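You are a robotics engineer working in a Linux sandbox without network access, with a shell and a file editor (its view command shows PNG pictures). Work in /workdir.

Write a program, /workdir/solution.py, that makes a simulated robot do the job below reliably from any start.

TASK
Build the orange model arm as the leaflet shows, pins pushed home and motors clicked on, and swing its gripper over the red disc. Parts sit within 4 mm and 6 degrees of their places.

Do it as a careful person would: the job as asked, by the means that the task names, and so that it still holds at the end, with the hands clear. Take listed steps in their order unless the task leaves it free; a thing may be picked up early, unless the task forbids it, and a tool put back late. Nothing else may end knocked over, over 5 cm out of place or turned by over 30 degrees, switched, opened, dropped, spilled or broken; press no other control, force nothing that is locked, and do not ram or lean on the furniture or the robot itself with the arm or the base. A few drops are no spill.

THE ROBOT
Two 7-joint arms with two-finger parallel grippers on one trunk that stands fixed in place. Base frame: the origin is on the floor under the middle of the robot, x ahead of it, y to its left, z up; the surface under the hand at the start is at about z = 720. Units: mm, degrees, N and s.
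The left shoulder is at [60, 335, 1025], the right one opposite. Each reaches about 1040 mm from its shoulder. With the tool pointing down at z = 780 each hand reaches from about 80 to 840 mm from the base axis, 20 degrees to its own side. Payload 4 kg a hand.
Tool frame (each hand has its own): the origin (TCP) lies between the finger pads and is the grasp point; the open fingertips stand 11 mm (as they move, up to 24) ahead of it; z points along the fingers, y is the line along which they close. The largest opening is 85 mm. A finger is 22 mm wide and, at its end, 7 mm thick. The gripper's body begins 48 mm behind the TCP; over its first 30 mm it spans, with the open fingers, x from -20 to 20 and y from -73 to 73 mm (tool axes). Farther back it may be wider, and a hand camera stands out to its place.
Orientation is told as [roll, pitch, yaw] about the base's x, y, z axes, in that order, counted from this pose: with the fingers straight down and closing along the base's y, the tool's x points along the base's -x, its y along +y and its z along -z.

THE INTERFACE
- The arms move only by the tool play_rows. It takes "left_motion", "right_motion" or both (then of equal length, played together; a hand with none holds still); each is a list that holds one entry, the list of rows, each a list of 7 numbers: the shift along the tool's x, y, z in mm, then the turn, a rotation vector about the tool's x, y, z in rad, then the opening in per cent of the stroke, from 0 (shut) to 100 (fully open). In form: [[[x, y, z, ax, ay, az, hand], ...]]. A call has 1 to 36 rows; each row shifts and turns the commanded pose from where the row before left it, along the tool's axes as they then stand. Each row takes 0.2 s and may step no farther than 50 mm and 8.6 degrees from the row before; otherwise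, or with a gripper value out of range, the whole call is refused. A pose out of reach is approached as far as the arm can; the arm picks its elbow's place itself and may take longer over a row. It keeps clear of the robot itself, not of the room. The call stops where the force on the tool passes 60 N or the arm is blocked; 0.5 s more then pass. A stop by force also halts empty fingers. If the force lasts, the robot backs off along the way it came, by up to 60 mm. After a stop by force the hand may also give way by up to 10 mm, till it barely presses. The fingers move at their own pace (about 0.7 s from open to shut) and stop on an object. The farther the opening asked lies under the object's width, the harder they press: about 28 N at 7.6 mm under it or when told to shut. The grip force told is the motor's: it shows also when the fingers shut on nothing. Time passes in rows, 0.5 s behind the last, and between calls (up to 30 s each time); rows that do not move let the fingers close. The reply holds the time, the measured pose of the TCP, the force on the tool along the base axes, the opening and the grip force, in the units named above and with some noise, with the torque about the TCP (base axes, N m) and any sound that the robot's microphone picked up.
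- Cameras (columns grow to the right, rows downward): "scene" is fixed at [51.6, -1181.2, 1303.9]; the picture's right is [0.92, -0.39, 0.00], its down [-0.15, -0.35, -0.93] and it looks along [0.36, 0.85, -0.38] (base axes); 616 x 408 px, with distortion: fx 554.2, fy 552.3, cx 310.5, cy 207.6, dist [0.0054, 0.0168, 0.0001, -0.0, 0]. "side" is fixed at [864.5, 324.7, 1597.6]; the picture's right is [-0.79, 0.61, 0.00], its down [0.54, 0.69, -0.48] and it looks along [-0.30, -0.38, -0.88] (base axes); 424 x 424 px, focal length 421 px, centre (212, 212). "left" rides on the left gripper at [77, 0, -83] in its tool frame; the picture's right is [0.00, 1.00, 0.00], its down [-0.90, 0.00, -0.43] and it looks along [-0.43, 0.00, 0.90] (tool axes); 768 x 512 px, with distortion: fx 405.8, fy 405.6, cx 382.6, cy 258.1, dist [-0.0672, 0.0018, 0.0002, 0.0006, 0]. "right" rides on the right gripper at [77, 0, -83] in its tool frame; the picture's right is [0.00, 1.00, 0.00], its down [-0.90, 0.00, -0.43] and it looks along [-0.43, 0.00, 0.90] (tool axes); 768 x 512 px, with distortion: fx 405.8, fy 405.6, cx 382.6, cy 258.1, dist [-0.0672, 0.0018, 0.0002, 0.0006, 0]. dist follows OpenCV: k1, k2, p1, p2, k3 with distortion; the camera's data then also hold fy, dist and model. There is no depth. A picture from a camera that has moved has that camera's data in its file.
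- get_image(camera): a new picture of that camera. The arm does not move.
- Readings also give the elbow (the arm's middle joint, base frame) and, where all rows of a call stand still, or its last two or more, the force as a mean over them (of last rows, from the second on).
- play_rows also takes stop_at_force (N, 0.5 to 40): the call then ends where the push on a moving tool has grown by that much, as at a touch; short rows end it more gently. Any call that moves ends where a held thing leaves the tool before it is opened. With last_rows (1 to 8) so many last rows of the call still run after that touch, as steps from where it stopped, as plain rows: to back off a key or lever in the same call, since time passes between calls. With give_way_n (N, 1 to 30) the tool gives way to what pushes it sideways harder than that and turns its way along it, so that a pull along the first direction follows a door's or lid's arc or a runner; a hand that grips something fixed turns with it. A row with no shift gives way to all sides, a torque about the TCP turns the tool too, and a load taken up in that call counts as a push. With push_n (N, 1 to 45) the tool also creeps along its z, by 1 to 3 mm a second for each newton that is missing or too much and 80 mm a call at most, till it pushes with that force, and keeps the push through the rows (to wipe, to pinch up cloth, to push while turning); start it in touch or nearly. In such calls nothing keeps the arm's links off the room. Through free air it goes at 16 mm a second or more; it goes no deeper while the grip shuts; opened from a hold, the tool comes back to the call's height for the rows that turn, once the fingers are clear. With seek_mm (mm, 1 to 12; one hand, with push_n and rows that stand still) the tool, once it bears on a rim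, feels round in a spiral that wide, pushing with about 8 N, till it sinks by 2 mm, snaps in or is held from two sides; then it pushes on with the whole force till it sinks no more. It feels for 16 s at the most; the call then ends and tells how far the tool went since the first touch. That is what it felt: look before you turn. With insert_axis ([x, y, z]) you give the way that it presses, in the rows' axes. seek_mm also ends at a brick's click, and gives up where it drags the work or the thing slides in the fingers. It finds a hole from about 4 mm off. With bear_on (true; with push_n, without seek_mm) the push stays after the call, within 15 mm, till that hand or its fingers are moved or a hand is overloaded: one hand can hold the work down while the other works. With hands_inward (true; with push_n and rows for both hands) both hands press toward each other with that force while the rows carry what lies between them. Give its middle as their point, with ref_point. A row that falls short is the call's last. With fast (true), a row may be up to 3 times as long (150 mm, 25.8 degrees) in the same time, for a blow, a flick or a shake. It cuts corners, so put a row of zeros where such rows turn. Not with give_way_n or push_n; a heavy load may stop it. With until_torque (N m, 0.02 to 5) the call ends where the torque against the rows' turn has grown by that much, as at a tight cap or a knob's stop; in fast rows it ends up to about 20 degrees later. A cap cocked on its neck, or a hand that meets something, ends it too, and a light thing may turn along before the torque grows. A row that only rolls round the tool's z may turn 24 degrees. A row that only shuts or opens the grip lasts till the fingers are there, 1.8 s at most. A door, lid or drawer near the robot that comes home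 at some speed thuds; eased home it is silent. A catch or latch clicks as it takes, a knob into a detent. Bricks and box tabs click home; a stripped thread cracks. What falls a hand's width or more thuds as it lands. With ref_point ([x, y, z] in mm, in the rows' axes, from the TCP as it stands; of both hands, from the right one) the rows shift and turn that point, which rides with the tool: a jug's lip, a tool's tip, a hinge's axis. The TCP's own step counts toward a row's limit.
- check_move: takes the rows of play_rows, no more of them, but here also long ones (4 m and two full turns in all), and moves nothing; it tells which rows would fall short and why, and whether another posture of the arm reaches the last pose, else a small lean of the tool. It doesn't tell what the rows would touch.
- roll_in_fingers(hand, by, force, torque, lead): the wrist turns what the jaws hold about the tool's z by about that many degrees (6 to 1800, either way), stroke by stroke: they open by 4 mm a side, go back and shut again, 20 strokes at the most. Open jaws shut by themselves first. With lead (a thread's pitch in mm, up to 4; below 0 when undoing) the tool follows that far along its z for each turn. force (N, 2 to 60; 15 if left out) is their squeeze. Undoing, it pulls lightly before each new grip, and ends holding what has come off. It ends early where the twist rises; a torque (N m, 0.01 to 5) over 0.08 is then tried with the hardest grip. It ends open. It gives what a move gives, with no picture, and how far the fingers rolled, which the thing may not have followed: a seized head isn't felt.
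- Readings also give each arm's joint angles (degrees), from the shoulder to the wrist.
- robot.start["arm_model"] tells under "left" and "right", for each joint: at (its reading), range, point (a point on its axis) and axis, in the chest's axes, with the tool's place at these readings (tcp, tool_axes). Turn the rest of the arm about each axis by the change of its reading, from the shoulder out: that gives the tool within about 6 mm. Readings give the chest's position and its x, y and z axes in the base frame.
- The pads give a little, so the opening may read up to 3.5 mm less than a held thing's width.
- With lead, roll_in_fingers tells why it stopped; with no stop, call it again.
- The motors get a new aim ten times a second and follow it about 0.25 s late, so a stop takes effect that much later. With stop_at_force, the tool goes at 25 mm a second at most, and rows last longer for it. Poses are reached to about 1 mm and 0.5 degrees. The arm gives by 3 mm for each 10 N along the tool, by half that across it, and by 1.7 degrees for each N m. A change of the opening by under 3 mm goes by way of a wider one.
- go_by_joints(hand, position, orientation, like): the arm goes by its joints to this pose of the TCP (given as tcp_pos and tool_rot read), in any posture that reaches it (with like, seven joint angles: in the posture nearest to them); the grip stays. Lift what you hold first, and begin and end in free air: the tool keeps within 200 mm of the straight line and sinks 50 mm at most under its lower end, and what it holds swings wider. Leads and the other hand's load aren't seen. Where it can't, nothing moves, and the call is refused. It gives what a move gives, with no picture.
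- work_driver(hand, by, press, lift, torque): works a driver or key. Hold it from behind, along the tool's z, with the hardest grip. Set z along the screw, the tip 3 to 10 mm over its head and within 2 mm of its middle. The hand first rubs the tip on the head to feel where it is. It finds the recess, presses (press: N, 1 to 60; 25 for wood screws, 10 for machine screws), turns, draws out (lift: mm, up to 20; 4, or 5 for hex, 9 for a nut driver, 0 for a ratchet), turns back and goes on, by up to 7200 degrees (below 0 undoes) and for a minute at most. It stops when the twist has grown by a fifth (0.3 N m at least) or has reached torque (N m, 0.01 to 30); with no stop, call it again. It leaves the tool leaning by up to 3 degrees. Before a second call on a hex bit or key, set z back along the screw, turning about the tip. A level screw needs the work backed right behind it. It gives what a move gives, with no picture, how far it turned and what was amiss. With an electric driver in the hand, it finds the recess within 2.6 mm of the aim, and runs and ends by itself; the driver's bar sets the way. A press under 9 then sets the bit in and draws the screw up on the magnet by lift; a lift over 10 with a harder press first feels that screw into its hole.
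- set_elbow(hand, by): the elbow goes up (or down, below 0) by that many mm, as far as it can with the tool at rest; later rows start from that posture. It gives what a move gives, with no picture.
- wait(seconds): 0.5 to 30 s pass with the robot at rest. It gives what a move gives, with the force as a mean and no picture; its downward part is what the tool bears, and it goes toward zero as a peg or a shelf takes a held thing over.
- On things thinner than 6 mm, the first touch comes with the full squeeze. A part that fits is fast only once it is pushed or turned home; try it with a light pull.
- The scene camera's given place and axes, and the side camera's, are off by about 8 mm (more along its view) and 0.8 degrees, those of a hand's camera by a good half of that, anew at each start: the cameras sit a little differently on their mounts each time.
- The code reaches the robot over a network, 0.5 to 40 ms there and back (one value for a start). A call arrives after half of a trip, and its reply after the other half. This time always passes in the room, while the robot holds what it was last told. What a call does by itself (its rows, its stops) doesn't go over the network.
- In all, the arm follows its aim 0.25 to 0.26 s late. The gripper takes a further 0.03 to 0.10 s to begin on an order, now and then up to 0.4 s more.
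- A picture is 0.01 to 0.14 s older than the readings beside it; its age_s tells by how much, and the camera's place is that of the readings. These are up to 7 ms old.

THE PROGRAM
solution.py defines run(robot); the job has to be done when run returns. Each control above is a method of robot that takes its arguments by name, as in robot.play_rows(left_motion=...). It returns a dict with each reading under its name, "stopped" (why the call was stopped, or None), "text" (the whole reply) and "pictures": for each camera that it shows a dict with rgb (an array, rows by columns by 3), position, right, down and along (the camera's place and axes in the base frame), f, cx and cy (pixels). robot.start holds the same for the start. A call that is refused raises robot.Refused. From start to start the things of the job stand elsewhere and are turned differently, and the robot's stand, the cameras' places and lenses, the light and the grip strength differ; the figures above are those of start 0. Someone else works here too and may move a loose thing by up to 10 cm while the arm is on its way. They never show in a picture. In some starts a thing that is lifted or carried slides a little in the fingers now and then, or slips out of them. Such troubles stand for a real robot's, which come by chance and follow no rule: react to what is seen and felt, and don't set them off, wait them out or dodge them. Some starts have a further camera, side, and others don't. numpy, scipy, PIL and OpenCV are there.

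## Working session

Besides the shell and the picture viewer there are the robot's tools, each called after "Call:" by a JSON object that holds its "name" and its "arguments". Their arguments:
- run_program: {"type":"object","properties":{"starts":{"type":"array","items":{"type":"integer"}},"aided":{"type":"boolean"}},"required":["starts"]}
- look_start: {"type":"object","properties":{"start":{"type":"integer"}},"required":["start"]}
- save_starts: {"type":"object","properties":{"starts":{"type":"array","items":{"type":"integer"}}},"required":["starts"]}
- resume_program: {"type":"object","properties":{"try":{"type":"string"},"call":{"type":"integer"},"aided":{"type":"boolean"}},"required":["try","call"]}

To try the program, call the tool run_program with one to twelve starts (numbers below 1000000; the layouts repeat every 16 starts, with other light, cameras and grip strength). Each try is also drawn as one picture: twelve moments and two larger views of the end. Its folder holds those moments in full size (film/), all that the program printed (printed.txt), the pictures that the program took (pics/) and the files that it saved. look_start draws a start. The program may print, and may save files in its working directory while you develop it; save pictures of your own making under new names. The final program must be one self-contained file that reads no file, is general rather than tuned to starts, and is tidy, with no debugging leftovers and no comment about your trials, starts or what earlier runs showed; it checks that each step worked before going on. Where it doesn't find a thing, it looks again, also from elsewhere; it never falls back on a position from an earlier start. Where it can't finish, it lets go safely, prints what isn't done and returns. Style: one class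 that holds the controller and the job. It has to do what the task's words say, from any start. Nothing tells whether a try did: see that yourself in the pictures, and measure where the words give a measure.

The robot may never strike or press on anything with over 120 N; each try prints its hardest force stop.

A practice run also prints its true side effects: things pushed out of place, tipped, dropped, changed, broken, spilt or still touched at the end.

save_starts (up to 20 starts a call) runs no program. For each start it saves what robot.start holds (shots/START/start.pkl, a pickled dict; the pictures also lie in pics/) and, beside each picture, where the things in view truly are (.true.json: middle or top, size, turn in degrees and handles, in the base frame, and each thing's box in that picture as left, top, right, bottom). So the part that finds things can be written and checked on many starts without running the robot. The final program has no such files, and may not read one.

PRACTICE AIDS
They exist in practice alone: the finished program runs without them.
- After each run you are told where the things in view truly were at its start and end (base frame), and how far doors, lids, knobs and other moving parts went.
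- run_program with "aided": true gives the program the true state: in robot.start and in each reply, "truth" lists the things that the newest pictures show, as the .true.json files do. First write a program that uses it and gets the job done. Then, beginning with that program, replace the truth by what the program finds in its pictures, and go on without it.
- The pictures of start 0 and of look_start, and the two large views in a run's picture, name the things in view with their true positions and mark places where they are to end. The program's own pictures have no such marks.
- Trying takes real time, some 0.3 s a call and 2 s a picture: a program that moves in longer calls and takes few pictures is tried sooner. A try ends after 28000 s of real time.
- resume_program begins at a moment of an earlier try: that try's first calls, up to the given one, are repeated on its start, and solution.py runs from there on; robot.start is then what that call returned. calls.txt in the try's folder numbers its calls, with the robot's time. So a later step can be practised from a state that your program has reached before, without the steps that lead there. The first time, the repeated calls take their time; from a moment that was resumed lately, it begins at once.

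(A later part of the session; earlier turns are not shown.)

Call:
{"name": "run_program", "arguments": {"starts": [0]}}

```text
start 0: the program ran to its end; ended at 35 s after 13 calls; force stops 0; side effects: none; picture: runs/004_start0/film.png
truly, at the start (base frame, mm): disc post middle [402.0, -77.0, 754.0], turned -27.0 degrees; disc cradle middle [429.0, -250.0, 730.0], turned 20.0 degrees; model disc middle [586.0, -274.0, 729.0], turned -32.0 degrees; arm pedestal middle [382.0, 0.0, 743.0], turned -17.0 degrees; arm turret middle [437.0, 197.0, 748.0], turned -50.0 degrees; lower arm middle [829.0, 142.0, 734.0], turned 159.0 degrees; joint pin middle [666.0, 215.0, 740.0], turned -90.0 degrees; forearm middle [690.0, -289.0, 742.0], turned -104.0 degrees; joint pin middle [665.0, 145.0, 739.0], turned -90.0 degrees; model gripper middle [711.0, -93.0, 760.0], turned 111.0 degrees; cable conduit middle [476.0, -407.0, 743.0], turned -37.0 degrees; model motor middle [451.0, 17.0, 735.0], turned 142.0 degrees; model motor middle [507.0, -258.0, 735.0], turned -147.0 degrees; green plug middle [550.0, -518.0, 728.0], turned -90.0 degrees; green lead middle [443.0, -555.0, 723.0]; model arm leaflet middle [898.0, -174.0, 853.0], turned -90.0 degrees
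truly, at the end (base frame, mm): disc post middle [402.0, -77.0, 754.0], turned -27.0 degrees; disc cradle middle [429.0, -250.0, 730.0], turned 20.0 degrees; model disc middle [586.0, -274.0, 729.0], turned -32.0 degrees; arm pedestal middle [382.0, 0.0, 743.0], turned -17.0 degrees; arm turret middle [437.0, 197.0, 748.0], turned -50.0 degrees; lower arm middle [829.0, 142.0, 734.0], turned 159.0 degrees; joint pin middle [666.0, 215.0, 740.0], turned -90.0 degrees; forearm middle [690.0, -289.0, 742.0], turned -104.0 degrees; joint pin middle [665.0, 145.0, 739.0], turned -90.0 degrees; model gripper middle [711.0, -93.0, 760.0], turned 111.0 degrees; cable conduit middle [476.0, -407.0, 743.0], turned -37.0 degrees; model motor middle [451.0, 17.0, 735.0], turned 142.0 degrees; model motor middle [507.0, -258.0, 735.0], turned -147.0 degrees; green lead middle [443.0, -555.0, 723.0]; green plug middle [550.0, -518.0, 728.0], turned -90.0 degrees; green plug middle [550.0, -592.0, 728.0], turned -90.0 degrees
ion', 'chest axes', 'pictures']
    time: 11.2 | left_tcp_pos: [574.7, -4.6, 928.8] | left_tool_rot: [-3.7, 7.5, -54.1] | left_force: [0.2, 0.1, -0.5] | left_moment: [0.01, 0.0, 0.0] | left_grip_width: 85.1 | left_gripper_force: 0.1 | left_joint angles: [17.4, 77.4, -106.2, 38.6, 90.1, 117.1, 175.1] | left_elbow: [454.1, 218.8, 1122.0] | left hand out of reach, approached as far as the arm can: row 1
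    keys ['stopped', 'text', 'time', 'chest position', 'chest axes', 'pictures']
    time: 22.3 | left_tcp_pos: [569.9, -0.3, 950.3] | left_tool_rot: [-0.1, 0.3, 179.8] | left_force: [0.0, 0.6, -0.4] | left_moment: [-0.01, 0.05, -0.02] | left_grip_width: 85.1 | left_gripper_force: 0.1 | left_joint angles: [33.7, 45.1, 1.8, 56.2, -1.0, 78.5, -32.1] | left_elbow: [309.8, 166.9, 1324.0]
    keys ['stopped', 'text', 'time', 'chest position', 'chest axes', 'pictures']
    time: 26.8 | left_tcp_pos: [570.1, 0.0, 950.2] | left_tool_rot: [0.0, 0.0, 90.0] | left_force: [0.2, -0.5, 0.0] | left_moment: [0.0, -0.01, -0.05] | left_grip_width: 85.1 | left_gripper_force: 0.0 | left_joint angles: [20.3, 48.8, -31.0, 55.1, 23.1, 81.3, 44.4] | left_elbow: [358.9, 226.0, 1305.6]
    keys ['stopped', 'text', 'time', 'chest position', 'chest axes', 'pictures']
    time: 32.2 | left_tcp_pos: [500.1, 150.4, 949.4] | left_tool_rot: [0.1, -0.1, -0.2] | left_force: [0.6, 0.4, 0.1] | left_moment: [0.0, -0.01, 0.02] | left_grip_width: 85.1 | left_gripper_force: 0.0 | left_joint angles: [-5.3, 34.8, -45.1, 87.8, 25.9, 68.3, 135.8] | left_elbow: [294.3, 359.1, 1373.2]
    keys ['stopped', 'text', 'time', 'chest position', 'chest axes', 'pictures']
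    time: 33.7 | left_tcp_pos: [500.2, 150.2, 949.6] | left_tool_rot: [0.1, -0.1, -0.2] | left_force: [-0.1, -0.4, 0.4] | left_mean force: [-0.11, 0.13, -0.05] | left_moment: [0.01, -0.02, 0.01] | left_grip_width: 85.1 | left_gripper_force: 0.0 | left_joint angles: [-5.3, 34.8, -45.1, 87.8, 25.9, 68.3, 135.8] | left_elbow: [294.3, 359.1, 1373.2]
    keys ['stopped', 'text', 'time', 'chest position', 'chest axes', 'pictures']
    time: 35.2 | left_tcp_pos: [500.2, 150.2, 949.6] | left_tool_rot: [0.1, -0.1, -0.2] | left_force: [-0.3, -0.7, 0.1] | left_mean force: [-0.19, -0.01, -0.1] | left_moment: [0.0, -0.03, -0.01] | left_grip_width: 85.1 | left_gripper_force: 0.1 | left_joint angles: [-5.3, 34.8, -45.1, 87.8, 25.9, 68.3, 135.8] | left_elbow: [294.3, 359.1, 1373.2]
    keys ['stopped', 'text', 'time', 'chest position', 'chest axes', 'pictures']
```

```bash
cd /workdir; head -c 3500 runs/004_start0/printed.txt
```

```text
move right [ 400. -450. 1000.] -> [398.2, -450.8, 999.1] [0.1, -0.1, 0.0] F [0.0, 0.0, -0.5] M [-0.02, -0.02, 0.0] w 85.1 0.0 t 2.2 None []
move left [519. 161. 900.] -> [518.7, 160.7, 900.3] [0.0, 0.1, 0.0] F [0.8, -0.6, 0.2] M [0.01, 0.02, 0.0] w 85.1 0.0 t 3.5 None []
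0.2240443229675293 {'stopped': None, 'text': 'left hand would fall short: row 5, 6 (row 5: joint 4, 6 at its end (1 is at the shoulder); short by 9.0 mm and 1.0 degrees; no clear posture reaches the last pose from here; it does with the tool turned by [0.0, -30.0, 0.0] degrees about the base axes)', 'left hand would fall short': 'row 5, 6 (row 5: joint 4, 6 at its end (1 is at the shoulder); short by 9.0 mm and 1.0 degrees; no clear posture reaches the last pose from here; it does with the tool turned by [0.0, -30.0, 0.0] degrees about the base axes)', 'pictures': {}}
move left [602. -50. 900.] -> [584.6, -7.2, 900.5] [-0.1, 20.1, -0.2] F [-0.2, -0.1, 0.2] M [-0.04, -0.04, 0.02] w 85.1 0.1 t 5.8 None []
    time: 5.8 | left_tcp_pos: [584.6, -7.2, 900.5] | left_tool_rot: [-0.1, 20.1, -0.2] | left_force: [-0.2, -0.1, 0.2] | left_moment: [-0.04, -0.04, 0.02] | left_grip_width: 85.1 | left_gripper_force: 0.1 | left_joint angles: [26.9, 75.6, -33.1, 5.2, 21.4, 117.2, 146.8] | left_elbow: [423.2, 151.8, 1133.4] | left hand out of reach, approached as far as the arm can: row 5 (row 5: joint 6 at its end (1 is at the shoulder); short by 7.0 mm and 1.0 degrees) | left joints allow a turn about the tool's z of: [30.0, -320.0]
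    keys ['stopped', 'text', 'time', 'chest position', 'chest axes', 'pictures']
move left [570.   0. 950.] -> [576.4, -5.0, 929.0] [-4.0, 8.0, -53.4] F [0.3, 0.3, -0.7] M [0.02, 0.0, -0.03] w 85.1 0.0 t 8.7 None []
    time: 8.7 | left_tcp_pos: [576.4, -5.0, 929.0] | left_tool_rot: [-4.0, 8.0, -53.4] | left_force: [0.3, 0.3, -0.7] | left_moment: [0.02, 0.0, -0.03] | left_grip_width: 85.1 | left_gripper_force: 0.0 | left_joint angles: [18.1, 77.4, -106.1, 36.7, 90.5, 117.4, 175.5] | left_elbow: [453.6, 213.5, 1122.1] | left hand out of reach, approached as far as the arm can: row 8 (row 8: joint 6, 7 at its end (1 is at the shoulder); short by 4.0 mm and 7.0 degrees) | left joints allow a turn about the tool's z of: [0.0, -350.0]
    keys ['stopped', 'text', 'time', 'chest position', 'chest axes', 'pictures']
move left [570.   0. 950.] -> [574.7, -4.6, 928.5] [-3.7, 7.5, -54.2] F [0.3, 0.0, -0.3] M [0.03, -0.01, -0.01] w 85.1 0.1 t 9.5 None []
    time: 9.5 | left_tcp_pos: [574.7, -4.6, 928.5] | left_tool_rot: [-3.7, 7.5, -54.2] | left_force: [0.3, 0.0, -0.3] | left_moment: [0.03, -0.01, -0.01] | left_grip_width: 85.1 | left_gripper_force: 0.1 | left_joint angles: [17.4, 77.5, -106.2, 38.7, 90.1, 117.1, 175.0] | left_elbow: [452.6, 220.1, 1121.3] | left hand out of reach, approached as far as the arm can: row 1 (row 1: joint 6, 7 at its end (1 is at the shoulder); short by 2.0 mm and 7.0 degrees) | left joints allow a turn about the tool's z of: [0.0, -350.0]
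    keys ['stopped', 'text', 'time', 'chest position', 'chest axes', 'pictures']
    time: 10.3 | left_tcp_pos: [574.7, -4.6, 928.9] | left_tool_rot: [-3.7, 7.5, -54.1] | left_force: [-0.2, 0.0, -0.1] | left_moment: [-0.01, 0.0, 0.03] | left_grip_width: 85.1 | left_gripper_force: 0.1 | left_joint angles: [17.4, 77.4, -106.2, 38.6, 90.1, 117.1, 175.1] | left_elbow: [454.1, 218.8, 1122.0] | left hand out of reach, approached as far as the arm can: row 1
    keys ['stopped', 'text', 'time', 'chest position
```

```bash
cd /workdir
cat > dev/lib1.py <<'E'
import numpy as np, pickle, time, os
from scipy.spatial.transform import Rotation as Rot
R0=np.diag([-1.,1.,-1.])
def rpy(r,p,y): return Rot.from_euler('xyz',[r,p,y],degrees=True).as_matrix()@R0
def to_rpy(R): return Rot.from_matrix(R@R0).as_euler('xyz',degrees=True)
class Kin:
    def __init__(s,start,h):
        m=start['arm_model'][h]; s.h=h
        C=np.array(start['chest axes']).T; o=np.array(start['chest position'])
        s.at=np.radians(m['at']); s.rng=np.radians(m['range'])
        s.pt=np.array(m['point'])@C.T+o; s.ax=np.array(m['axis'])@C.T; s.ax/=np.linalg.norm(s.ax,axis=1)[:,None]
        s.tcp=C@np.array(m['tcp'])+o; s.Rt=Rot.from_matrix(C@np.array(m['tool_axes']).T).as_matrix()
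        s.K=np.array([np.cross(np.eye(3),a) for a in s.ax]); s.K2=s.K@s.K
    def fk(s,q):
        q=np.atleast_2d(q); N=len(q); R=np.tile(np.eye(3),(N,1,1)); t=np.zeros((N,3)); P=[];A=[]
        for j in range(7):
            P.append(R@s.pt[j]+t); A.append(R@s.ax[j])
            d=(q[:,j]-s.at[j])[:,None,None]
            R=R@(np.eye(3)+np.sin(d)*s.K[j]+(1-np.cos(d))*s.K2[j]); t=P[-1]-R@s.pt[j]
        return R@s.tcp+t,R@s.Rt,np.stack(P,1),np.stack(A,1)
    def ik(s,p,R,q0=None,it=60):
        p=np.atleast_2d(p).astype(float); R=R.reshape(-1,3,3); N=len(p)
        if q0 is None:
            w=p-310*R[:,:,2]-s.pt[1]; az=np.arctan2(w[:,1],w[:,0])
            q=np.tile(np.radians([0,35,-15,80,8,65,0.]),(N,1)); q[:,0]=az*s.ax[0][2]-np.radians(12)
            _,Rq,_,A=s.fk(q); x=np.einsum('nij,ni->nj',Rq,R[:,:,1])
            q[:,6]=np.arctan2(-x[:,0],x[:,1])*np.sign(np.einsum('ni,ni->n',A[:,6],Rq[:,:,2]))
        else: q=np.array(np.broadcast_to(q0,(N,7)))
        lo,hi=s.rng[:,0]+.09,s.rng[:,1]-.09; lo[3]=.25
        for i in range(it):
            pp,RR,P,A=s.fk(q)
            e=np.concatenate([(p-pp)/300,Rot.from_matrix(R@RR.transpose(0,2,1)).as_rotvec()],1)
            J=np.concatenate([np.cross(A,pp[:,None]-P)/300,A],2).transpose(0,2,1)
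            Ji=J.transpose(0,2,1)@np.linalg.inv(J@J.transpose(0,2,1)+2e-3*np.eye(6))
            z=np.zeros((N,7)); 
            if i<it-8: z[:,2]=.5*(np.radians(-15)-q[:,2])
            dq=z+np.einsum('nij,nj->ni',Ji,e-np.einsum('nij,nj->ni',J,z))
            q=np.clip(q+dq/np.maximum(1,np.abs(dq).max(1)/.35)[:,None],lo,hi)
        return q,np.linalg.norm(e,axis=1)<0.004
class Dev:
    def __init__(s,robot):
        s.r=robot; s.last=robot.start; s.n=0
        s.g={h:100. for h in('left','right')}
        s.kin={h:Kin(robot.start,h) for h in s.g}
    def pose(s,h): return np.array(s.last[h+'_tcp_pos'],float),rpy(*s.last[h+'_tool_rot'])
    def rows(s,h,p,R,g,step=40,ang=8):
        p0,R0_=s.pose(h)
        rv=Rot.from_matrix(R0_.T@R).as_rotvec()
        n=int(max(1,np.ceil(np.linalg.norm(p-p0)/step),np.ceil(np.degrees(np.linalg.norm(rv))/ang)))
        out=[]
        for i in range(n):
            Ri=R0_@Rot.from_rotvec(rv*i/n).as_matrix()
            out.append([float(x) for x in list(Ri.T@(p-p0)/n)+list(rv/n)+[g]])
        return out
    def show(s,tag,h):
        L=s.last
        extra=[l for l in L['text'].split('\n') if not any(l.startswith(k) for k in('time','left_','right_','chest')) and 'joints allow' not in l]
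        print(tag,h,'->',L[h+'_tcp_pos'],L[h+'_tool_rot'],'F',L.get(h+'_mean force',L[h+'_force']),'M',L[h+'_moment'],'w',L[h+'_grip_width'],L[h+'_gripper_force'],'t',L['time'],extra or '')
    def move(s,h,p=None,R=None,g=None,step=40,ang=8,hold=2,**kw):
        p0,R0_=s.pose(h)
        p=p0 if p is None else np.array(p,float); R=R0_ if R is None else R
        g=s.g[h] if g is None else g
        rows=s.rows(h,p,R,g,step,ang)+[[0,0,0,0,0,0,g]]*hold
        for i in range(0,len(rows),36):
            s.last=s.r.play_rows(**{h+'_motion':[rows[i:i+36]]},**kw)
            if s.last['stopped'] or 'out of reach' in s.last['text']: break
        s.g[h]=g; s.show(f'move {np.round(p,1)}',h)
        return s.last
    def go(s,h,p,R):
        q,ok=s.kin[h].ik(np.array(p,float),R)
        if not ok[0]: print('no ik',h,p,to_rpy(R)); return False
        t=time.time()
        try: s.last=s.r.go_by_joints(hand=h,position=[float(x) for x in p],orientation=[float(x) for x in to_rpy(R)],like=[float(x) for x in np.degrees(q[0])])
        except s.r.Refused as e: print('refused',e); return False
        s.show(f'go {np.round(p,1)} {time.time()-t:.1f}s dq {np.abs(np.degrees(q[0])-s.last[h+"_joint angles"]).max():.0f}',h)
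        return True
    def pic(s,cam,name=None):
        L=s.r.get_image(camera=cam)
        P=dict(L['pictures'][cam]); P['last']={k:v for k,v in s.last.items() if k not in('pictures',)}; P['cam']=cam
        pickle.dump(P,open(f'{name or "p%03d"%s.n}.pkl','wb')); s.n+=1
        return P
E
cat dev/lib1.py > solution.py; cat >> solution.py <<'E'
def run(robot):
    d=Dev(robot)
    def ring(h,name,c,dist,views):
        for k,(yaw,pitch) in enumerate(views):
            R=rpy(0,pitch,yaw)
            along=R@np.array([-0.43,0,0.903]); cam=np.array(c,float)-along*dist
            p=cam-R@np.array([77,0,-83.])
            if p[2]<825: p=p-along*(825-p[2])/abs(along[2])
            up=np.array([p[0],p[1],max(p[2],880)])
            if not d.kin[h].ik(np.array([p,up]),np.array([R,R]))[1].all(): print('skip',name,k); continue
            if d.pose(h)[0][2]<875: d.move(h,list(d.pose(h)[0][:2])+[880],hold=0)
            if not d.go(h,up,R): continue
            d.move(h,p,R,hold=4)
            d.pic(h,f'{name}_{h}_{k}')
    V=[(0,15),(0,-25),(60,-25),(90,0),(130,-25),(180,0),(-40,-25)]
    d.go('right',[300,-480,1050],rpy(0,0,-30))
    ring('left','plate',[570,-50,730],260,[(0,5),(0,-20),(45,0),(90,0),(135,0),(180,20),(-45,0),(270,0)])
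    ring('left','stud',[570,15,735],170,[(0,10),(0,-25),(-60,-25)])
    ring('left','turret',[437,197,748],170,V)
    ring('left','sock',[570,180,748],190,V)
    ring('left','pins',[665,180,740],170,V+[(-90,-25)])
    ring('left','lower',[829,142,734],170,[(0,-15),(0,-35),(-45,-25),(-20,-20),(30,-25)])
    ring('left','ped',[410,-10,745],190,[(0,20),(0,-25),(60,-25),(-60,-25),(180,0)])
    d.move('left',list(d.pose('left')[0][:2])+[950]); d.go('left',[300,480,1050],rpy(0,0,30))
    V=[(0,22),(0,-25),(50,-25),(-90,-25)]
    ring('right','post',[402,-77,755],170,V)
    ring('right','cradle',[470,-255,735],170,V)
    ring('right','disc',[586,-274,730],170,V)
    ring('right','cond',[476,-407,740],170,[(0,22),(0,0),(50,-25),(-40,-25),(-127,-25)])
    ring('right','fore',[690,-289,740],220,[(0,15),(0,0),(-14,-25),(40,-25),(-60,-25),(-104,0)])
    ring('right','foreA',[670,-370,740],170,[(0,15),(-14,-30),(40,-25),(-60,-25)])
    ring('right','foreB',[705,-230,740],170,[(0,10),(-14,-30),(40,-25),(-60,-25)])
    ring('right','grip',[711,-93,770],170,[(0,5),(21,-30),(50,-25),(-30,-25),(-69,-25)])
E
```

```text
(no output)
```

Call:
{"name": "run_program", "arguments": {"starts": [0]}}

```text
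start 0: the program ran to its end; ended at 602 s after 244 calls; force stops 0; side effects: none; picture: runs/005_start0/film.png
truly, at the start (base frame, mm): disc post middle [402.0, -77.0, 754.0], turned -27.0 degrees; disc cradle middle [429.0, -250.0, 730.0], turned 20.0 degrees; model disc middle [586.0, -274.0, 729.0], turned -32.0 degrees; arm pedestal middle [382.0, 0.0, 743.0], turned -17.0 degrees; arm turret middle [437.0, 197.0, 748.0], turned -50.0 degrees; lower arm middle [829.0, 142.0, 734.0], turned 159.0 degrees; joint pin middle [666.0, 215.0, 740.0], turned -90.0 degrees; forearm middle [690.0, -289.0, 742.0], turned -104.0 degrees; joint pin middle [665.0, 145.0, 739.0], turned -90.0 degrees; model gripper middle [711.0, -93.0, 760.0], turned 111.0 degrees; cable conduit middle [476.0, -407.0, 743.0], turned -37.0 degrees; model motor middle [451.0, 17.0, 735.0], turned 142.0 degrees; model motor middle [507.0, -258.0, 735.0], turned -147.0 degrees; green plug middle [550.0, -518.0, 728.0], turned -90.0 degrees; green lead middle [443.0, -555.0, 723.0]; model arm leaflet middle [898.0, -174.0, 853.0], turned -90.0 degrees
truly, at the end (base frame, mm): disc post middle [402.0, -77.0, 754.0], turned -27.0 degrees; disc cradle middle [429.0, -250.0, 730.0], turned 20.0 degrees; model disc middle [586.0, -274.0, 729.0], turned -32.0 degrees; arm pedestal middle [382.0, 0.0, 743.0], turned -17.0 degrees; arm turret middle [437.0, 197.0, 748.0], turned -50.0 degrees; lower arm middle [829.0, 142.0, 734.0], turned 159.0 degrees; joint pin middle [666.0, 215.0, 740.0], turned -90.0 degrees; forearm middle [690.0, -289.0, 742.0], turned -104.0 degrees; joint pin middle [665.0, 145.0, 739.0], turned -90.0 degrees; model gripper middle [711.0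, -93.0, 760.0], turned 111.0 degrees; cable conduit middle [476.0, -407.0, 743.0], turned -37.0 degrees; model motor middle [451.0, 17.0, 735.0], turned 142.0 degrees; model motor middle [507.0, -258.0, 735.0], turned -147.0 degrees; model arm leaflet middle [898.0, -174.0, 853.0], turned -90.0 degrees
move [ 643.1 -214.6  825. ] right -> [642.8, -215.6, 824.0] [0.0, -30.3, -14.1] F [0.12, 0.03, 0.03] M [-0.02, -0.05, 0.03] w 85.1 0.0 t 530.5 
move [ 642.8 -215.6  880. ] right -> [642.5, -214.5, 880.0] [0.0, -30.2, -14.2] F [0.7, -0.8, -0.4] M [0.03, -0.02, 0.02] w 85.1 0.0 t 531.6 
go [ 666.8 -262.   880. ] 6.6s dq 2 right -> [666.9, -262.2, 879.4] [-0.1, -24.9, 40.0] F [0.3, -0.5, -0.2] M [0.0, 0.04, -0.05] w 85.1 0.0 t 543.8 
move [ 666.8 -262.   825. ] right -> [668.4, -261.6, 826.5] [-0.1, -24.9, 40.1] F [-0.13, -0.05, -0.09] M [-0.01, 0.05, 0.01] w 85.1 0.0 t 545.5 
move [ 668.4 -261.6  880. ] right -> [667.3, -262.1, 880.5] [-0.1, -24.8, 40.1] F [-0.2, -0.2, -1.9] M [0.05, -0.04, 0.0] w 85.1 0.2 t 546.6 
go [ 680.1 -186.8  880. ] 5.5s dq 0 right -> [680.0, -186.5, 879.8] [0.2, -24.9, -60.2] F [0.0, -0.6, -0.3] M [-0.01, 0.04, 0.0] w 85.1 0.1 t 557.6 
move [ 680.1 -186.8  825. ] right -> [679.8, -186.8, 825.2] [-0.1, -25.1, -59.7] F [0.06, 0.01, -0.5] M [0.04, 0.0, 0.01] w 85.1 0.0 t 559.4 
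skip grip 0
move [ 679.8 -186.8  880. ] right -> [681.4, -187.3, 880.7] [-0.1, -25.0, -59.7] F [-0.3, -0.8, -0.2] M [0.01, -0.05, 0.0] w 85.1 0.1 t 560.4 
go [ 681.2 -104.4  880. ] 2.7s dq 3 right -> [681.9, -104.8, 879.8] [0.0, -29.9, 20.9] F [0.6, 0.4, 0.3] M [-0.04, 0.04, 0.0] w 85.1 0.0 t 565.3 
move [ 681.2 -104.4  833. ] right -> [681.2, -103.4, 834.1] [-0.1, -30.0, 21.1] F [0.01, -0.1, -0.44] M [0.01, -0.01, 0.03] w 85.1 0.1 t 567.0 
move [ 681.2 -103.4  880. ] right -> [681.3, -104.8, 879.3] [-0.1, -30.0, 21.1] F [-0.2, -0.3, -0.8] M [0.02, 0.01, 0.02] w 85.1 0.1 t 568.1 
go [ 694.1 -113.1  880. ] 8.7s dq 4 right -> [694.6, -112.9, 880.4] [-0.2, -24.9, 50.4] F [0.9, -0.2, 0.1] M [0.01, -0.01, -0.02] w 85.1 0.0 t 583.5 
move [ 694.1 -113.1  835.6] right -> [693.5, -113.1, 834.2] [0.1, -25.1, 49.8] F [0.13, 0.18, -0.1] M [-0.02, -0.02, 0.0] w 85.1 0.1 t 585.2 
move [ 693.5 -113.1  880. ] right -> [695.0, -111.4, 880.3] [0.0, -25.0, 49.8] F [0.0, 0.6, -1.0] M [-0.01, 0.03, -0.04] w 85.1 0.0 t 586.3 
go [688.3 -79.9 880. ] 7.1s dq 1 right -> [688.5, -79.6, 879.9] [0.0, -24.9, -30.1] F [0.7, -0.2, 0.6] M [0.02, 0.0, 0.01] w 85.1 0.1 t 598.8 
move [688.3 -79.9 835.6] right -> [688.7, -80.2, 834.6] [0.0, -24.9, -29.7] F [-0.19, 0.44, -0.31] M [0.0, -0.03, 0.01] w 85.1 0.0 t 600.5 
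move [688.7 -80.2 880. ] right -> [687.6, -79.8, 880.4] [0.0, -24.9, -29.7] F [1.1, 0.2, -0.3] M [0.01, -0.05, -0.02] w 85.1 0.0 t 601.5 
refused it found no way there; nothing moved
```

```bash
cd /workdir; grep -v '^move' runs/005_start0/printed.txt | cut -c1-60 | awk '{printf "%s | ", $0} END{print ""}' | head -c 2500; echo; grep -c reach runs/005_start0/printed.txt; ls runs/005_start0/*.pkl | xargs -n1 basename | sed 's/.pkl//' | tr '\n' ' '
cat > dev/cam.py <<'E'
import numpy as np, pickle, glob, cv2
from scipy.spatial.transform import Rotation as Rot
def load(pat):
    out={}
    for f in sorted(glob.glob(pat)): out[f.split('/')[-1][:-4]]=pickle.load(open(f,'rb'))
    return out
def camR(P): return Rot.from_matrix(np.array([P['right'],P['down'],P['along']]).T).as_matrix()
def proj(P,X,d=np.zeros(6)):
    R=camR(P); c=P['position']+R@d[:3]; R=R@Rot.from_rotvec(d[3:]).as_matrix()
    Y=(np.asarray(X,float)-c)@R; x=Y[...,0]/Y[...,2]; y=Y[...,1]/Y[...,2]
    k1,k2,p1,p2,k3=P.get('dist',np.zeros(5)); r=x*x+y*y; k=1+r*(k1+r*(k2+r*k3))
    return np.stack([P['f']*(x*k+2*p1*x*y+p2*(r+2*x*x))+P['cx'],P.get('fy',P['f'])*(y*k+p1*(r+2*y*y)+2*p2*x*y)+P['cy']],-1)
def crop(P,c,r,size=400,rot=True):
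    uv=proj(P,c); s=r*P['f']/np.dot(np.array(c)-P['position'],P['along'])
    k=size/(2*s); sg=-1 if rot else 1
    M=np.array([[sg*k,0,size/2-sg*k*uv[0]],[0,sg*k,size/2-sg*k*uv[1]]])
    return cv2.warpAffine(P['rgb'],M,(size,size),flags=cv2.INTER_CUBIC),M
def save(name,ims,cols):
    h=max(i.shape[0] for i in ims);w=max(i.shape[1] for i in ims)
    M=np.zeros((h*((len(ims)+cols-1)//cols),w*cols,3),np.uint8)
    for k,i in enumerate(ims): M[(k//cols)*h:(k//cols)*h+i.shape[0],(k%cols)*w:(k%cols)*w+i.shape[1]]=i
    cv2.imwrite(name,M[:,:,::-1])
E
cat > dev/t1.py <<'E'
from cam import *
D=load('/workdir/runs/005_start0/*.pkl')
def S(pre,c,r): return [crop(P,c,r)[0] for k,P in D.items() if k.startswith(pre)]
save('/workdir/v/a.png',S('turret',[437,197,748],52)+S('stud',[570,15,735],30)+S('ped',[400,5,740],65),4)
save('/workdir/v/b.png',S('sock',[570,180,745],75)+S('pins',[665,180,740],62)+S('lower',[829,142,734],72),4)
E
cd dev; python3 t1.py
```

```text
no ik right [300, -480, 1050] [  0.   0. -30.] | go [548.6 -50.  884.2] 1.2s dq 1 left -> [549.4, -50.2, 884. | go [485.4 -50.  880. ] 1.3s dq 1 left -> [485.1, -49.7, 879. | refused it found no way there; nothing moved | go [570.  -84.8 881.8] 2.2s dq 0 left -> [570.1, -85.5, 881. | go [594.6 -74.6 881.8] 1.7s dq 1 left -> [594.7, -74.6, 881. | go [550.8 -50.  884.5] 2.6s dq 1 left -> [550.8, -50.1, 884. | skip plate 6 | go [570.  -15.2 881.8] 2.4s dq 4 left -> [570.4, -15.0, 882. | go [580.2  15.  880. ] 7.6s dq 3 left -> [580.1, 15.2, 879.7 | go [514.1  15.  880. ] 1.6s dq 1 left -> [514.6, 15.2, 880.1 | go [542.1  63.4 880. ] 8.1s dq 0 left -> [541.6, 63.5, 880.0 | go [457.2 197.  880. ] 5.9s dq 1 left -> [456.8, 197.2, 880. | skip turret 1 | go [416.9 162.2 880. ] 2.8s dq 0 left -> [416.9, 162.0, 880. | go [437.  197.8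 880. ] 1.0s dq 0 left -> [437.5, 197.7, 879. | go [462.8 166.3 880. ] 1.3s dq 0 left -> [462.9, 166.8, 880. | go [436.2 197.  880. ] 1.1s dq 2 left -> [435.8, 196.9, 879. | skip turret 6 | go [588.4 180.  880. ] 3.4s dq 2 left -> [588.1, 180.1, 880. | go [528.3 180.  880. ] 1.5s dq 1 left -> [528.3, 179.7, 879. | go [549.2 143.9 880. ] 1.3s dq 0 left -> [549.2, 143.3, 879. | go [570.  175.3 880. ] 0.8s dq 1 left -> [570.0, 175.3, 880. | go [596.8 148.1 880. ] 1.4s dq 1 left -> [596.3, 148.2, 880. | go [574.7 180.  880. ] 1.3s dq 2 left -> [574.8, 180.3, 879. | go [538.1 206.8 880. ] 2.2s dq 2 left -> [538.2, 207.2, 880. | skip pins 0 | go [615.2 180.  880. ] 4.8s dq 3 left -> [615.4, 180.2, 880. | go [640.1 136.8 880. ] 1.6s dq 1 left -> [640.3, 136.9, 880. | go [665. 177. 880.] 0.9s dq 1 left -> [665.0, 176.5, 880.1]  | skip pins 4 | go [668. 180. 880.] 10.2s dq 1 left -> [668.1, 180.0, 879.6] | go [626.8 212.  880. ] 3.7s dq 4 left -> [626.6, 212.4, 880. | go [665.  229.8 880. ] 1.7s dq 2 left -> [664.9, 230.2, 880. | go [795.9 142.  880. ] 5.8s dq 0 left -> [795.7, 141.8, 879. | go [737. 142. 880.] 1.6s dq 1 left -> [737.2, 141.8, 880.4]  | go [788.6 182.4 880. ] 6.3s dq 4 left -> [788.3, 182.4, 879. | skip lower 3 | go [779.6 113.5 880. ] 5.1s dq 1 left -> [779.1, 113.9, 880. | go [435.9 -10.  880. ] 1.4s dq 1 left -> [435.8, -10.3, 880. | go [366.2 -10.  880. ] 2.0s dq 1 left -> [366.3, -10.0, 879. | go [388.1 -47.9 880. ] 1.1s dq 1 left -> [388.2, -48.1, 880. | go [388.1  27.9 880. ] 5.6s dq 2 left -> [387.9, 28.3, 879.9 | go [414.7 -10.  880. ] 2.8s dq 1 left -> [414.8, -9.5, 880.5 | no ik left [300, 480, 1050] [ 0.  0. 30.] | re
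0
cond_right_2 cond_right_3 cond_right_4 cradle_right_0 cradle_right_2 disc_right_0 disc_right_1 disc_right_2 disc_right_3 foreA_right_1 foreA_right_2 foreA_right_3 foreB_right_1 foreB_right_2 foreB_right_3 fore_right_1 fore_right_2 fore_right_3 fore_right_4 fore_right_5 grip_right_1 grip_right_2 grip_right_3 lower_left_0 lower_left_1 lower_left_2 lower_left_4 ped_left_0 ped_left_1 ped_left_2 ped_left_3 ped_left_4 pins_left_1 pins_left_2 pins_left_3 pins_left_5 pins_left_6 pins_left_7 plate_left_0 plate_left_1 plate_left_3 plate_left_4 plate_left_5 plate_left_7 post_right_1 post_right_2 sock_left_0 sock_left_1 sock_left_2 sock_left_3 sock_left_4 sock_left_5 sock_left_6 stud_left_0 stud_left_1 stud_left_2 turret_left_0 turret_left_2 turret_left_3 turret_left_4 turret_left_5 
```

View /workdir/v/a.png

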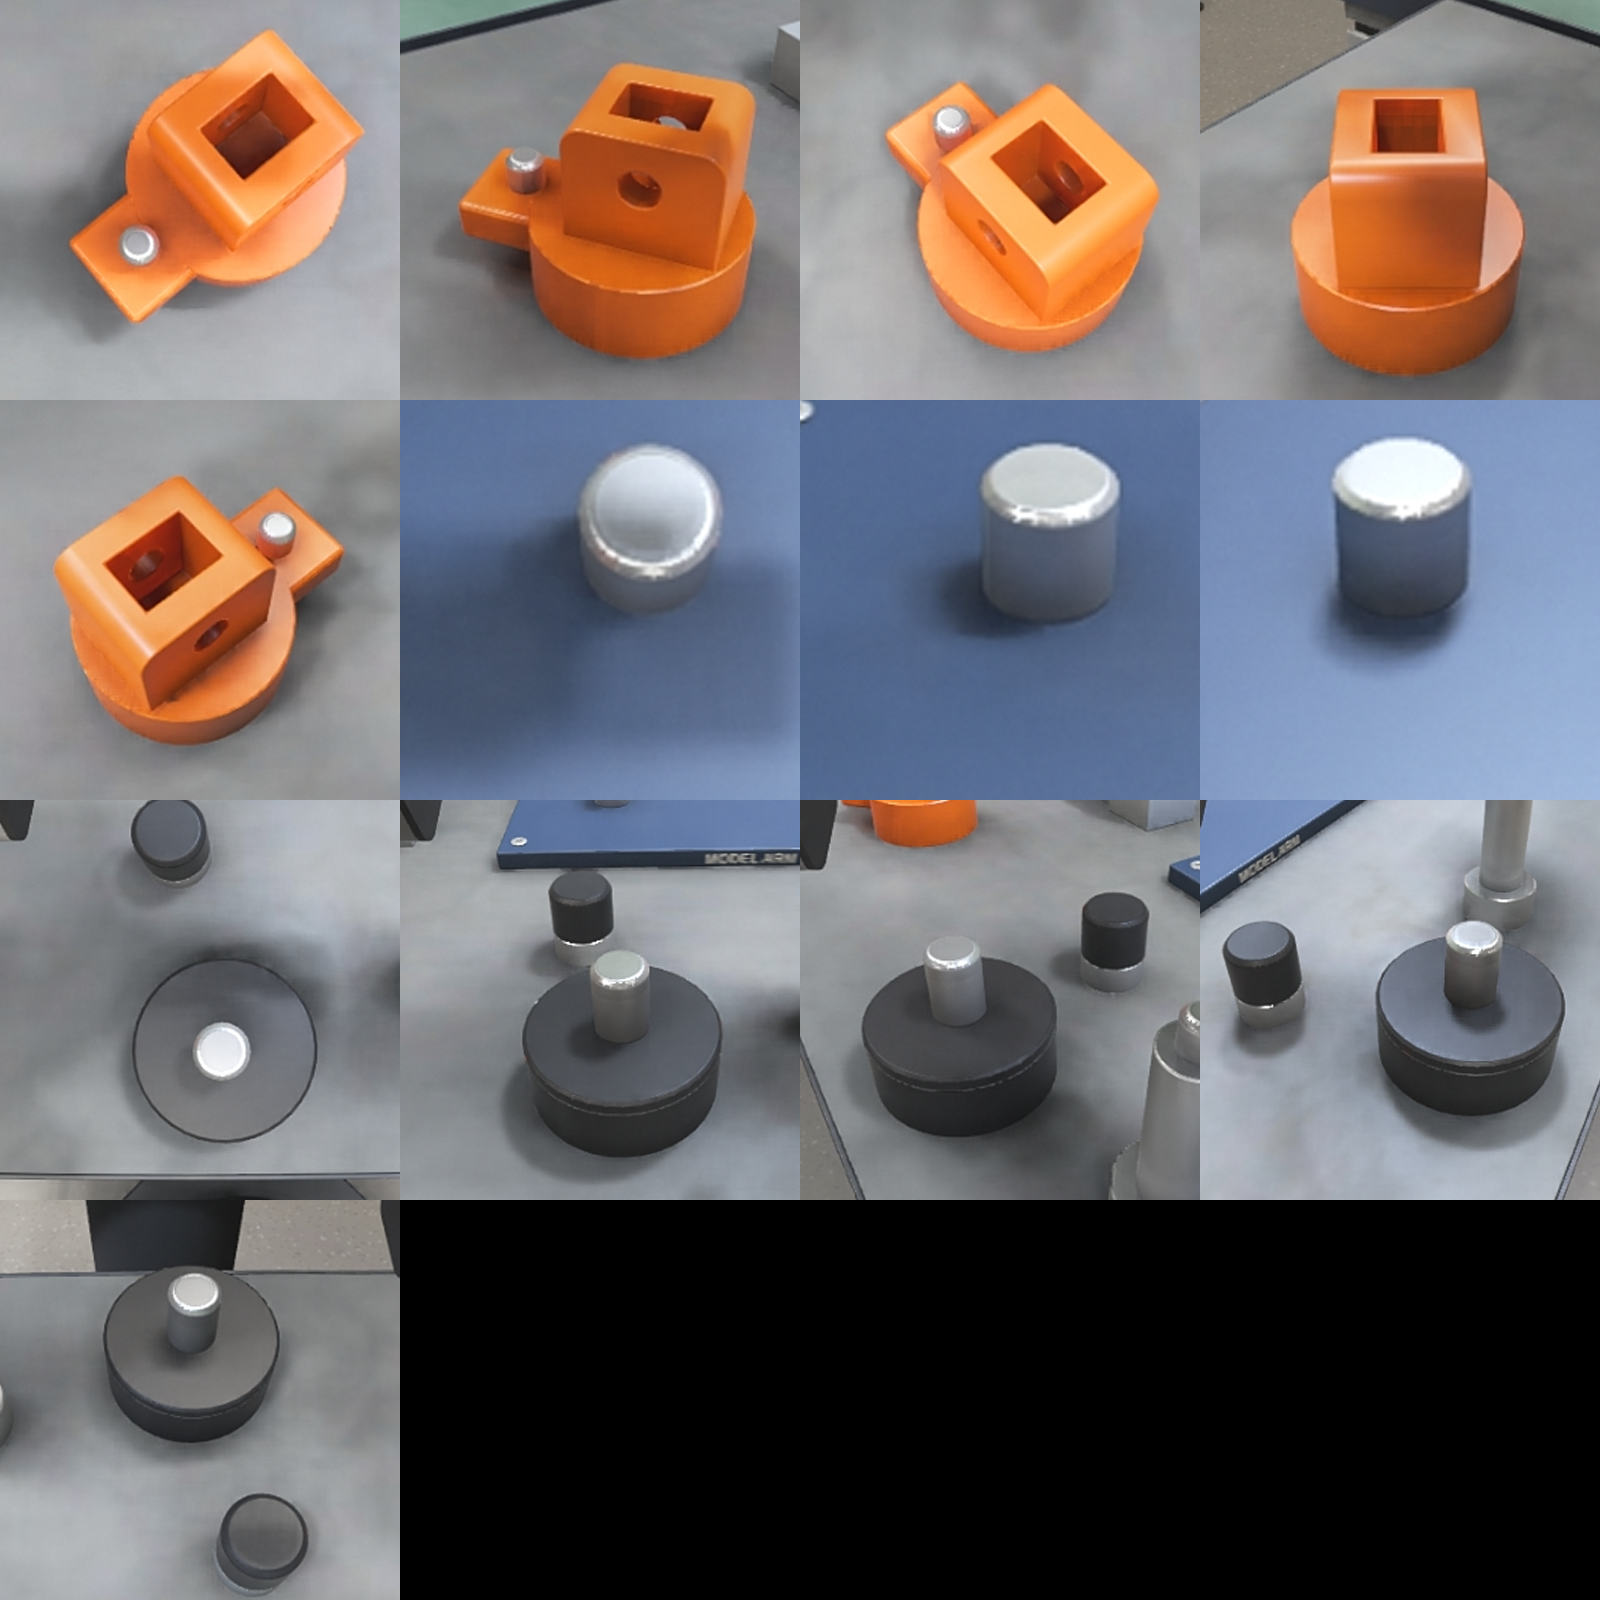

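View /workdir/v/b.png

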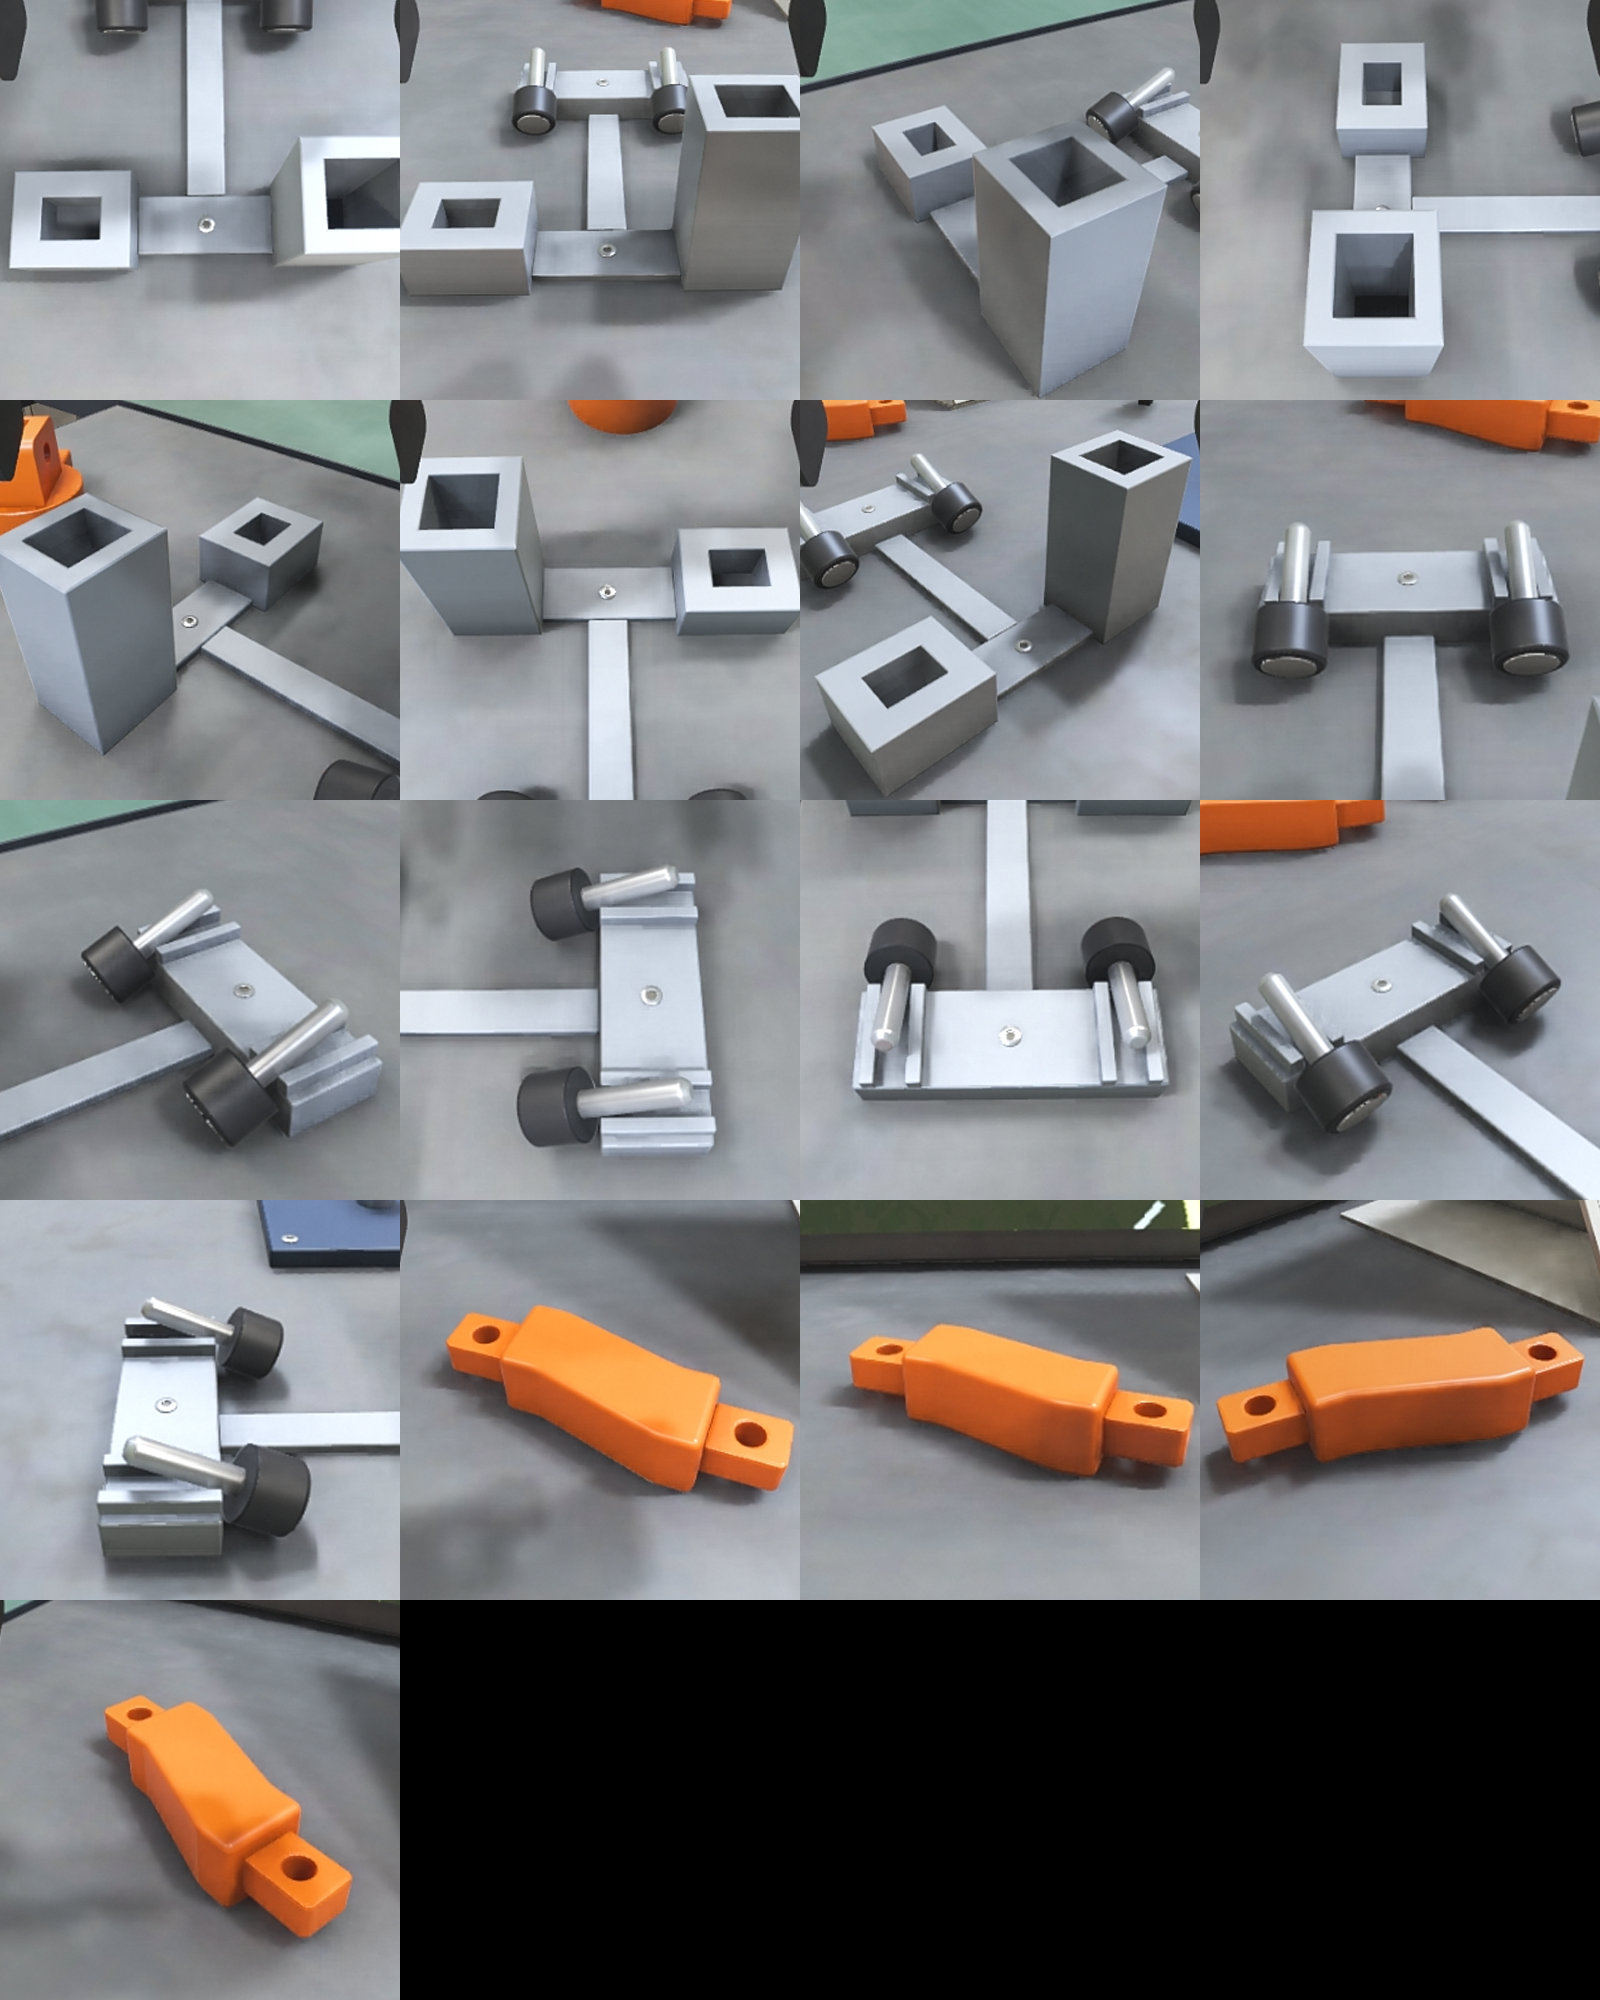

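```bash
cd /workdir/dev; cat > t1.py <<'E'
from cam import *
D=load('/workdir/runs/005_start0/*.pkl')
def S(pre,c,r,n=9): return [crop(P,c,r,330)[0] for k,P in D.items() if k.startswith(pre)][:n]
save('/workdir/v/a.png',S('post',[402,-77,755],48)+S('cradle',[429,-250,730],35)+S('cradle_right_2',[507,-258,735],25)+S('disc',[586,-274,729],40,2)+S('cond',[476,-407,743],60)+S('foreA',[668,-378,740],45)+S('foreB',[705,-225,740],62)+S('grip',[711,-93,760],55)+S('fore_right_1',[690,-289,742],125),5)
E
python3 t1.py; grep -v '^move' ../runs/005_start0/printed.txt | grep -B1 -A1 refused | cut -c1-100 | head -30
```

```text
go [485.4 -50.  880. ] 1.3s dq 1 left -> [485.1, -49.7, 879.9] [0.3, -20.1, -0.2] F [0.5, 0.3, -0.7]
refused it found no way there; nothing moved
go [570.  -84.8 881.8] 2.2s dq 0 left -> [570.1, -85.5, 881.4] [-0.1, -0.2, 90.0] F [-0.1, -0.4, 0.6
--
no ik left [300, 480, 1050] [ 0.  0. 30.]
refused it found no way there; nothing moved
go [370.3 -77.  880. ] 2.7s dq 1 right -> [370.2, -76.9, 880.2] [-0.1, -24.9, 0.2] F [-0.6, 0.0, -1.
go [ 381.7 -101.2  880. ] 6.4s dq 2 right -> [381.8, -101.5, 879.4] [0.2, -25.1, 50.0] F [0.0, 0.0, 
refused it found no way there; nothing moved
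go [ 498.5 -255.   880. ] 8.2s dq 1 right -> [498.6, -255.0, 880.1] [0.2, 22.0, -0.1] F [-0.1, 1.9, 
--
go [ 434.1 -297.8  880. ] 6.6s dq 1 right -> [434.2, -298.2, 879.6] [-0.1, -25.2, 50.1] F [-0.3, -0.
refused it found no way there; nothing moved
go [ 614.1 -274.   880. ] 5.6s dq 2 right -> [613.9, -273.8, 879.8] [0.2, 21.9, -0.2] F [-0.2, -0.3,
--
go [688.3 -79.9 880. ] 7.1s dq 1 right -> [688.5, -79.6, 879.9] [0.0, -24.9, -30.1] F [0.7, -0.2, 0.
refused it found no way there; nothing moved
```

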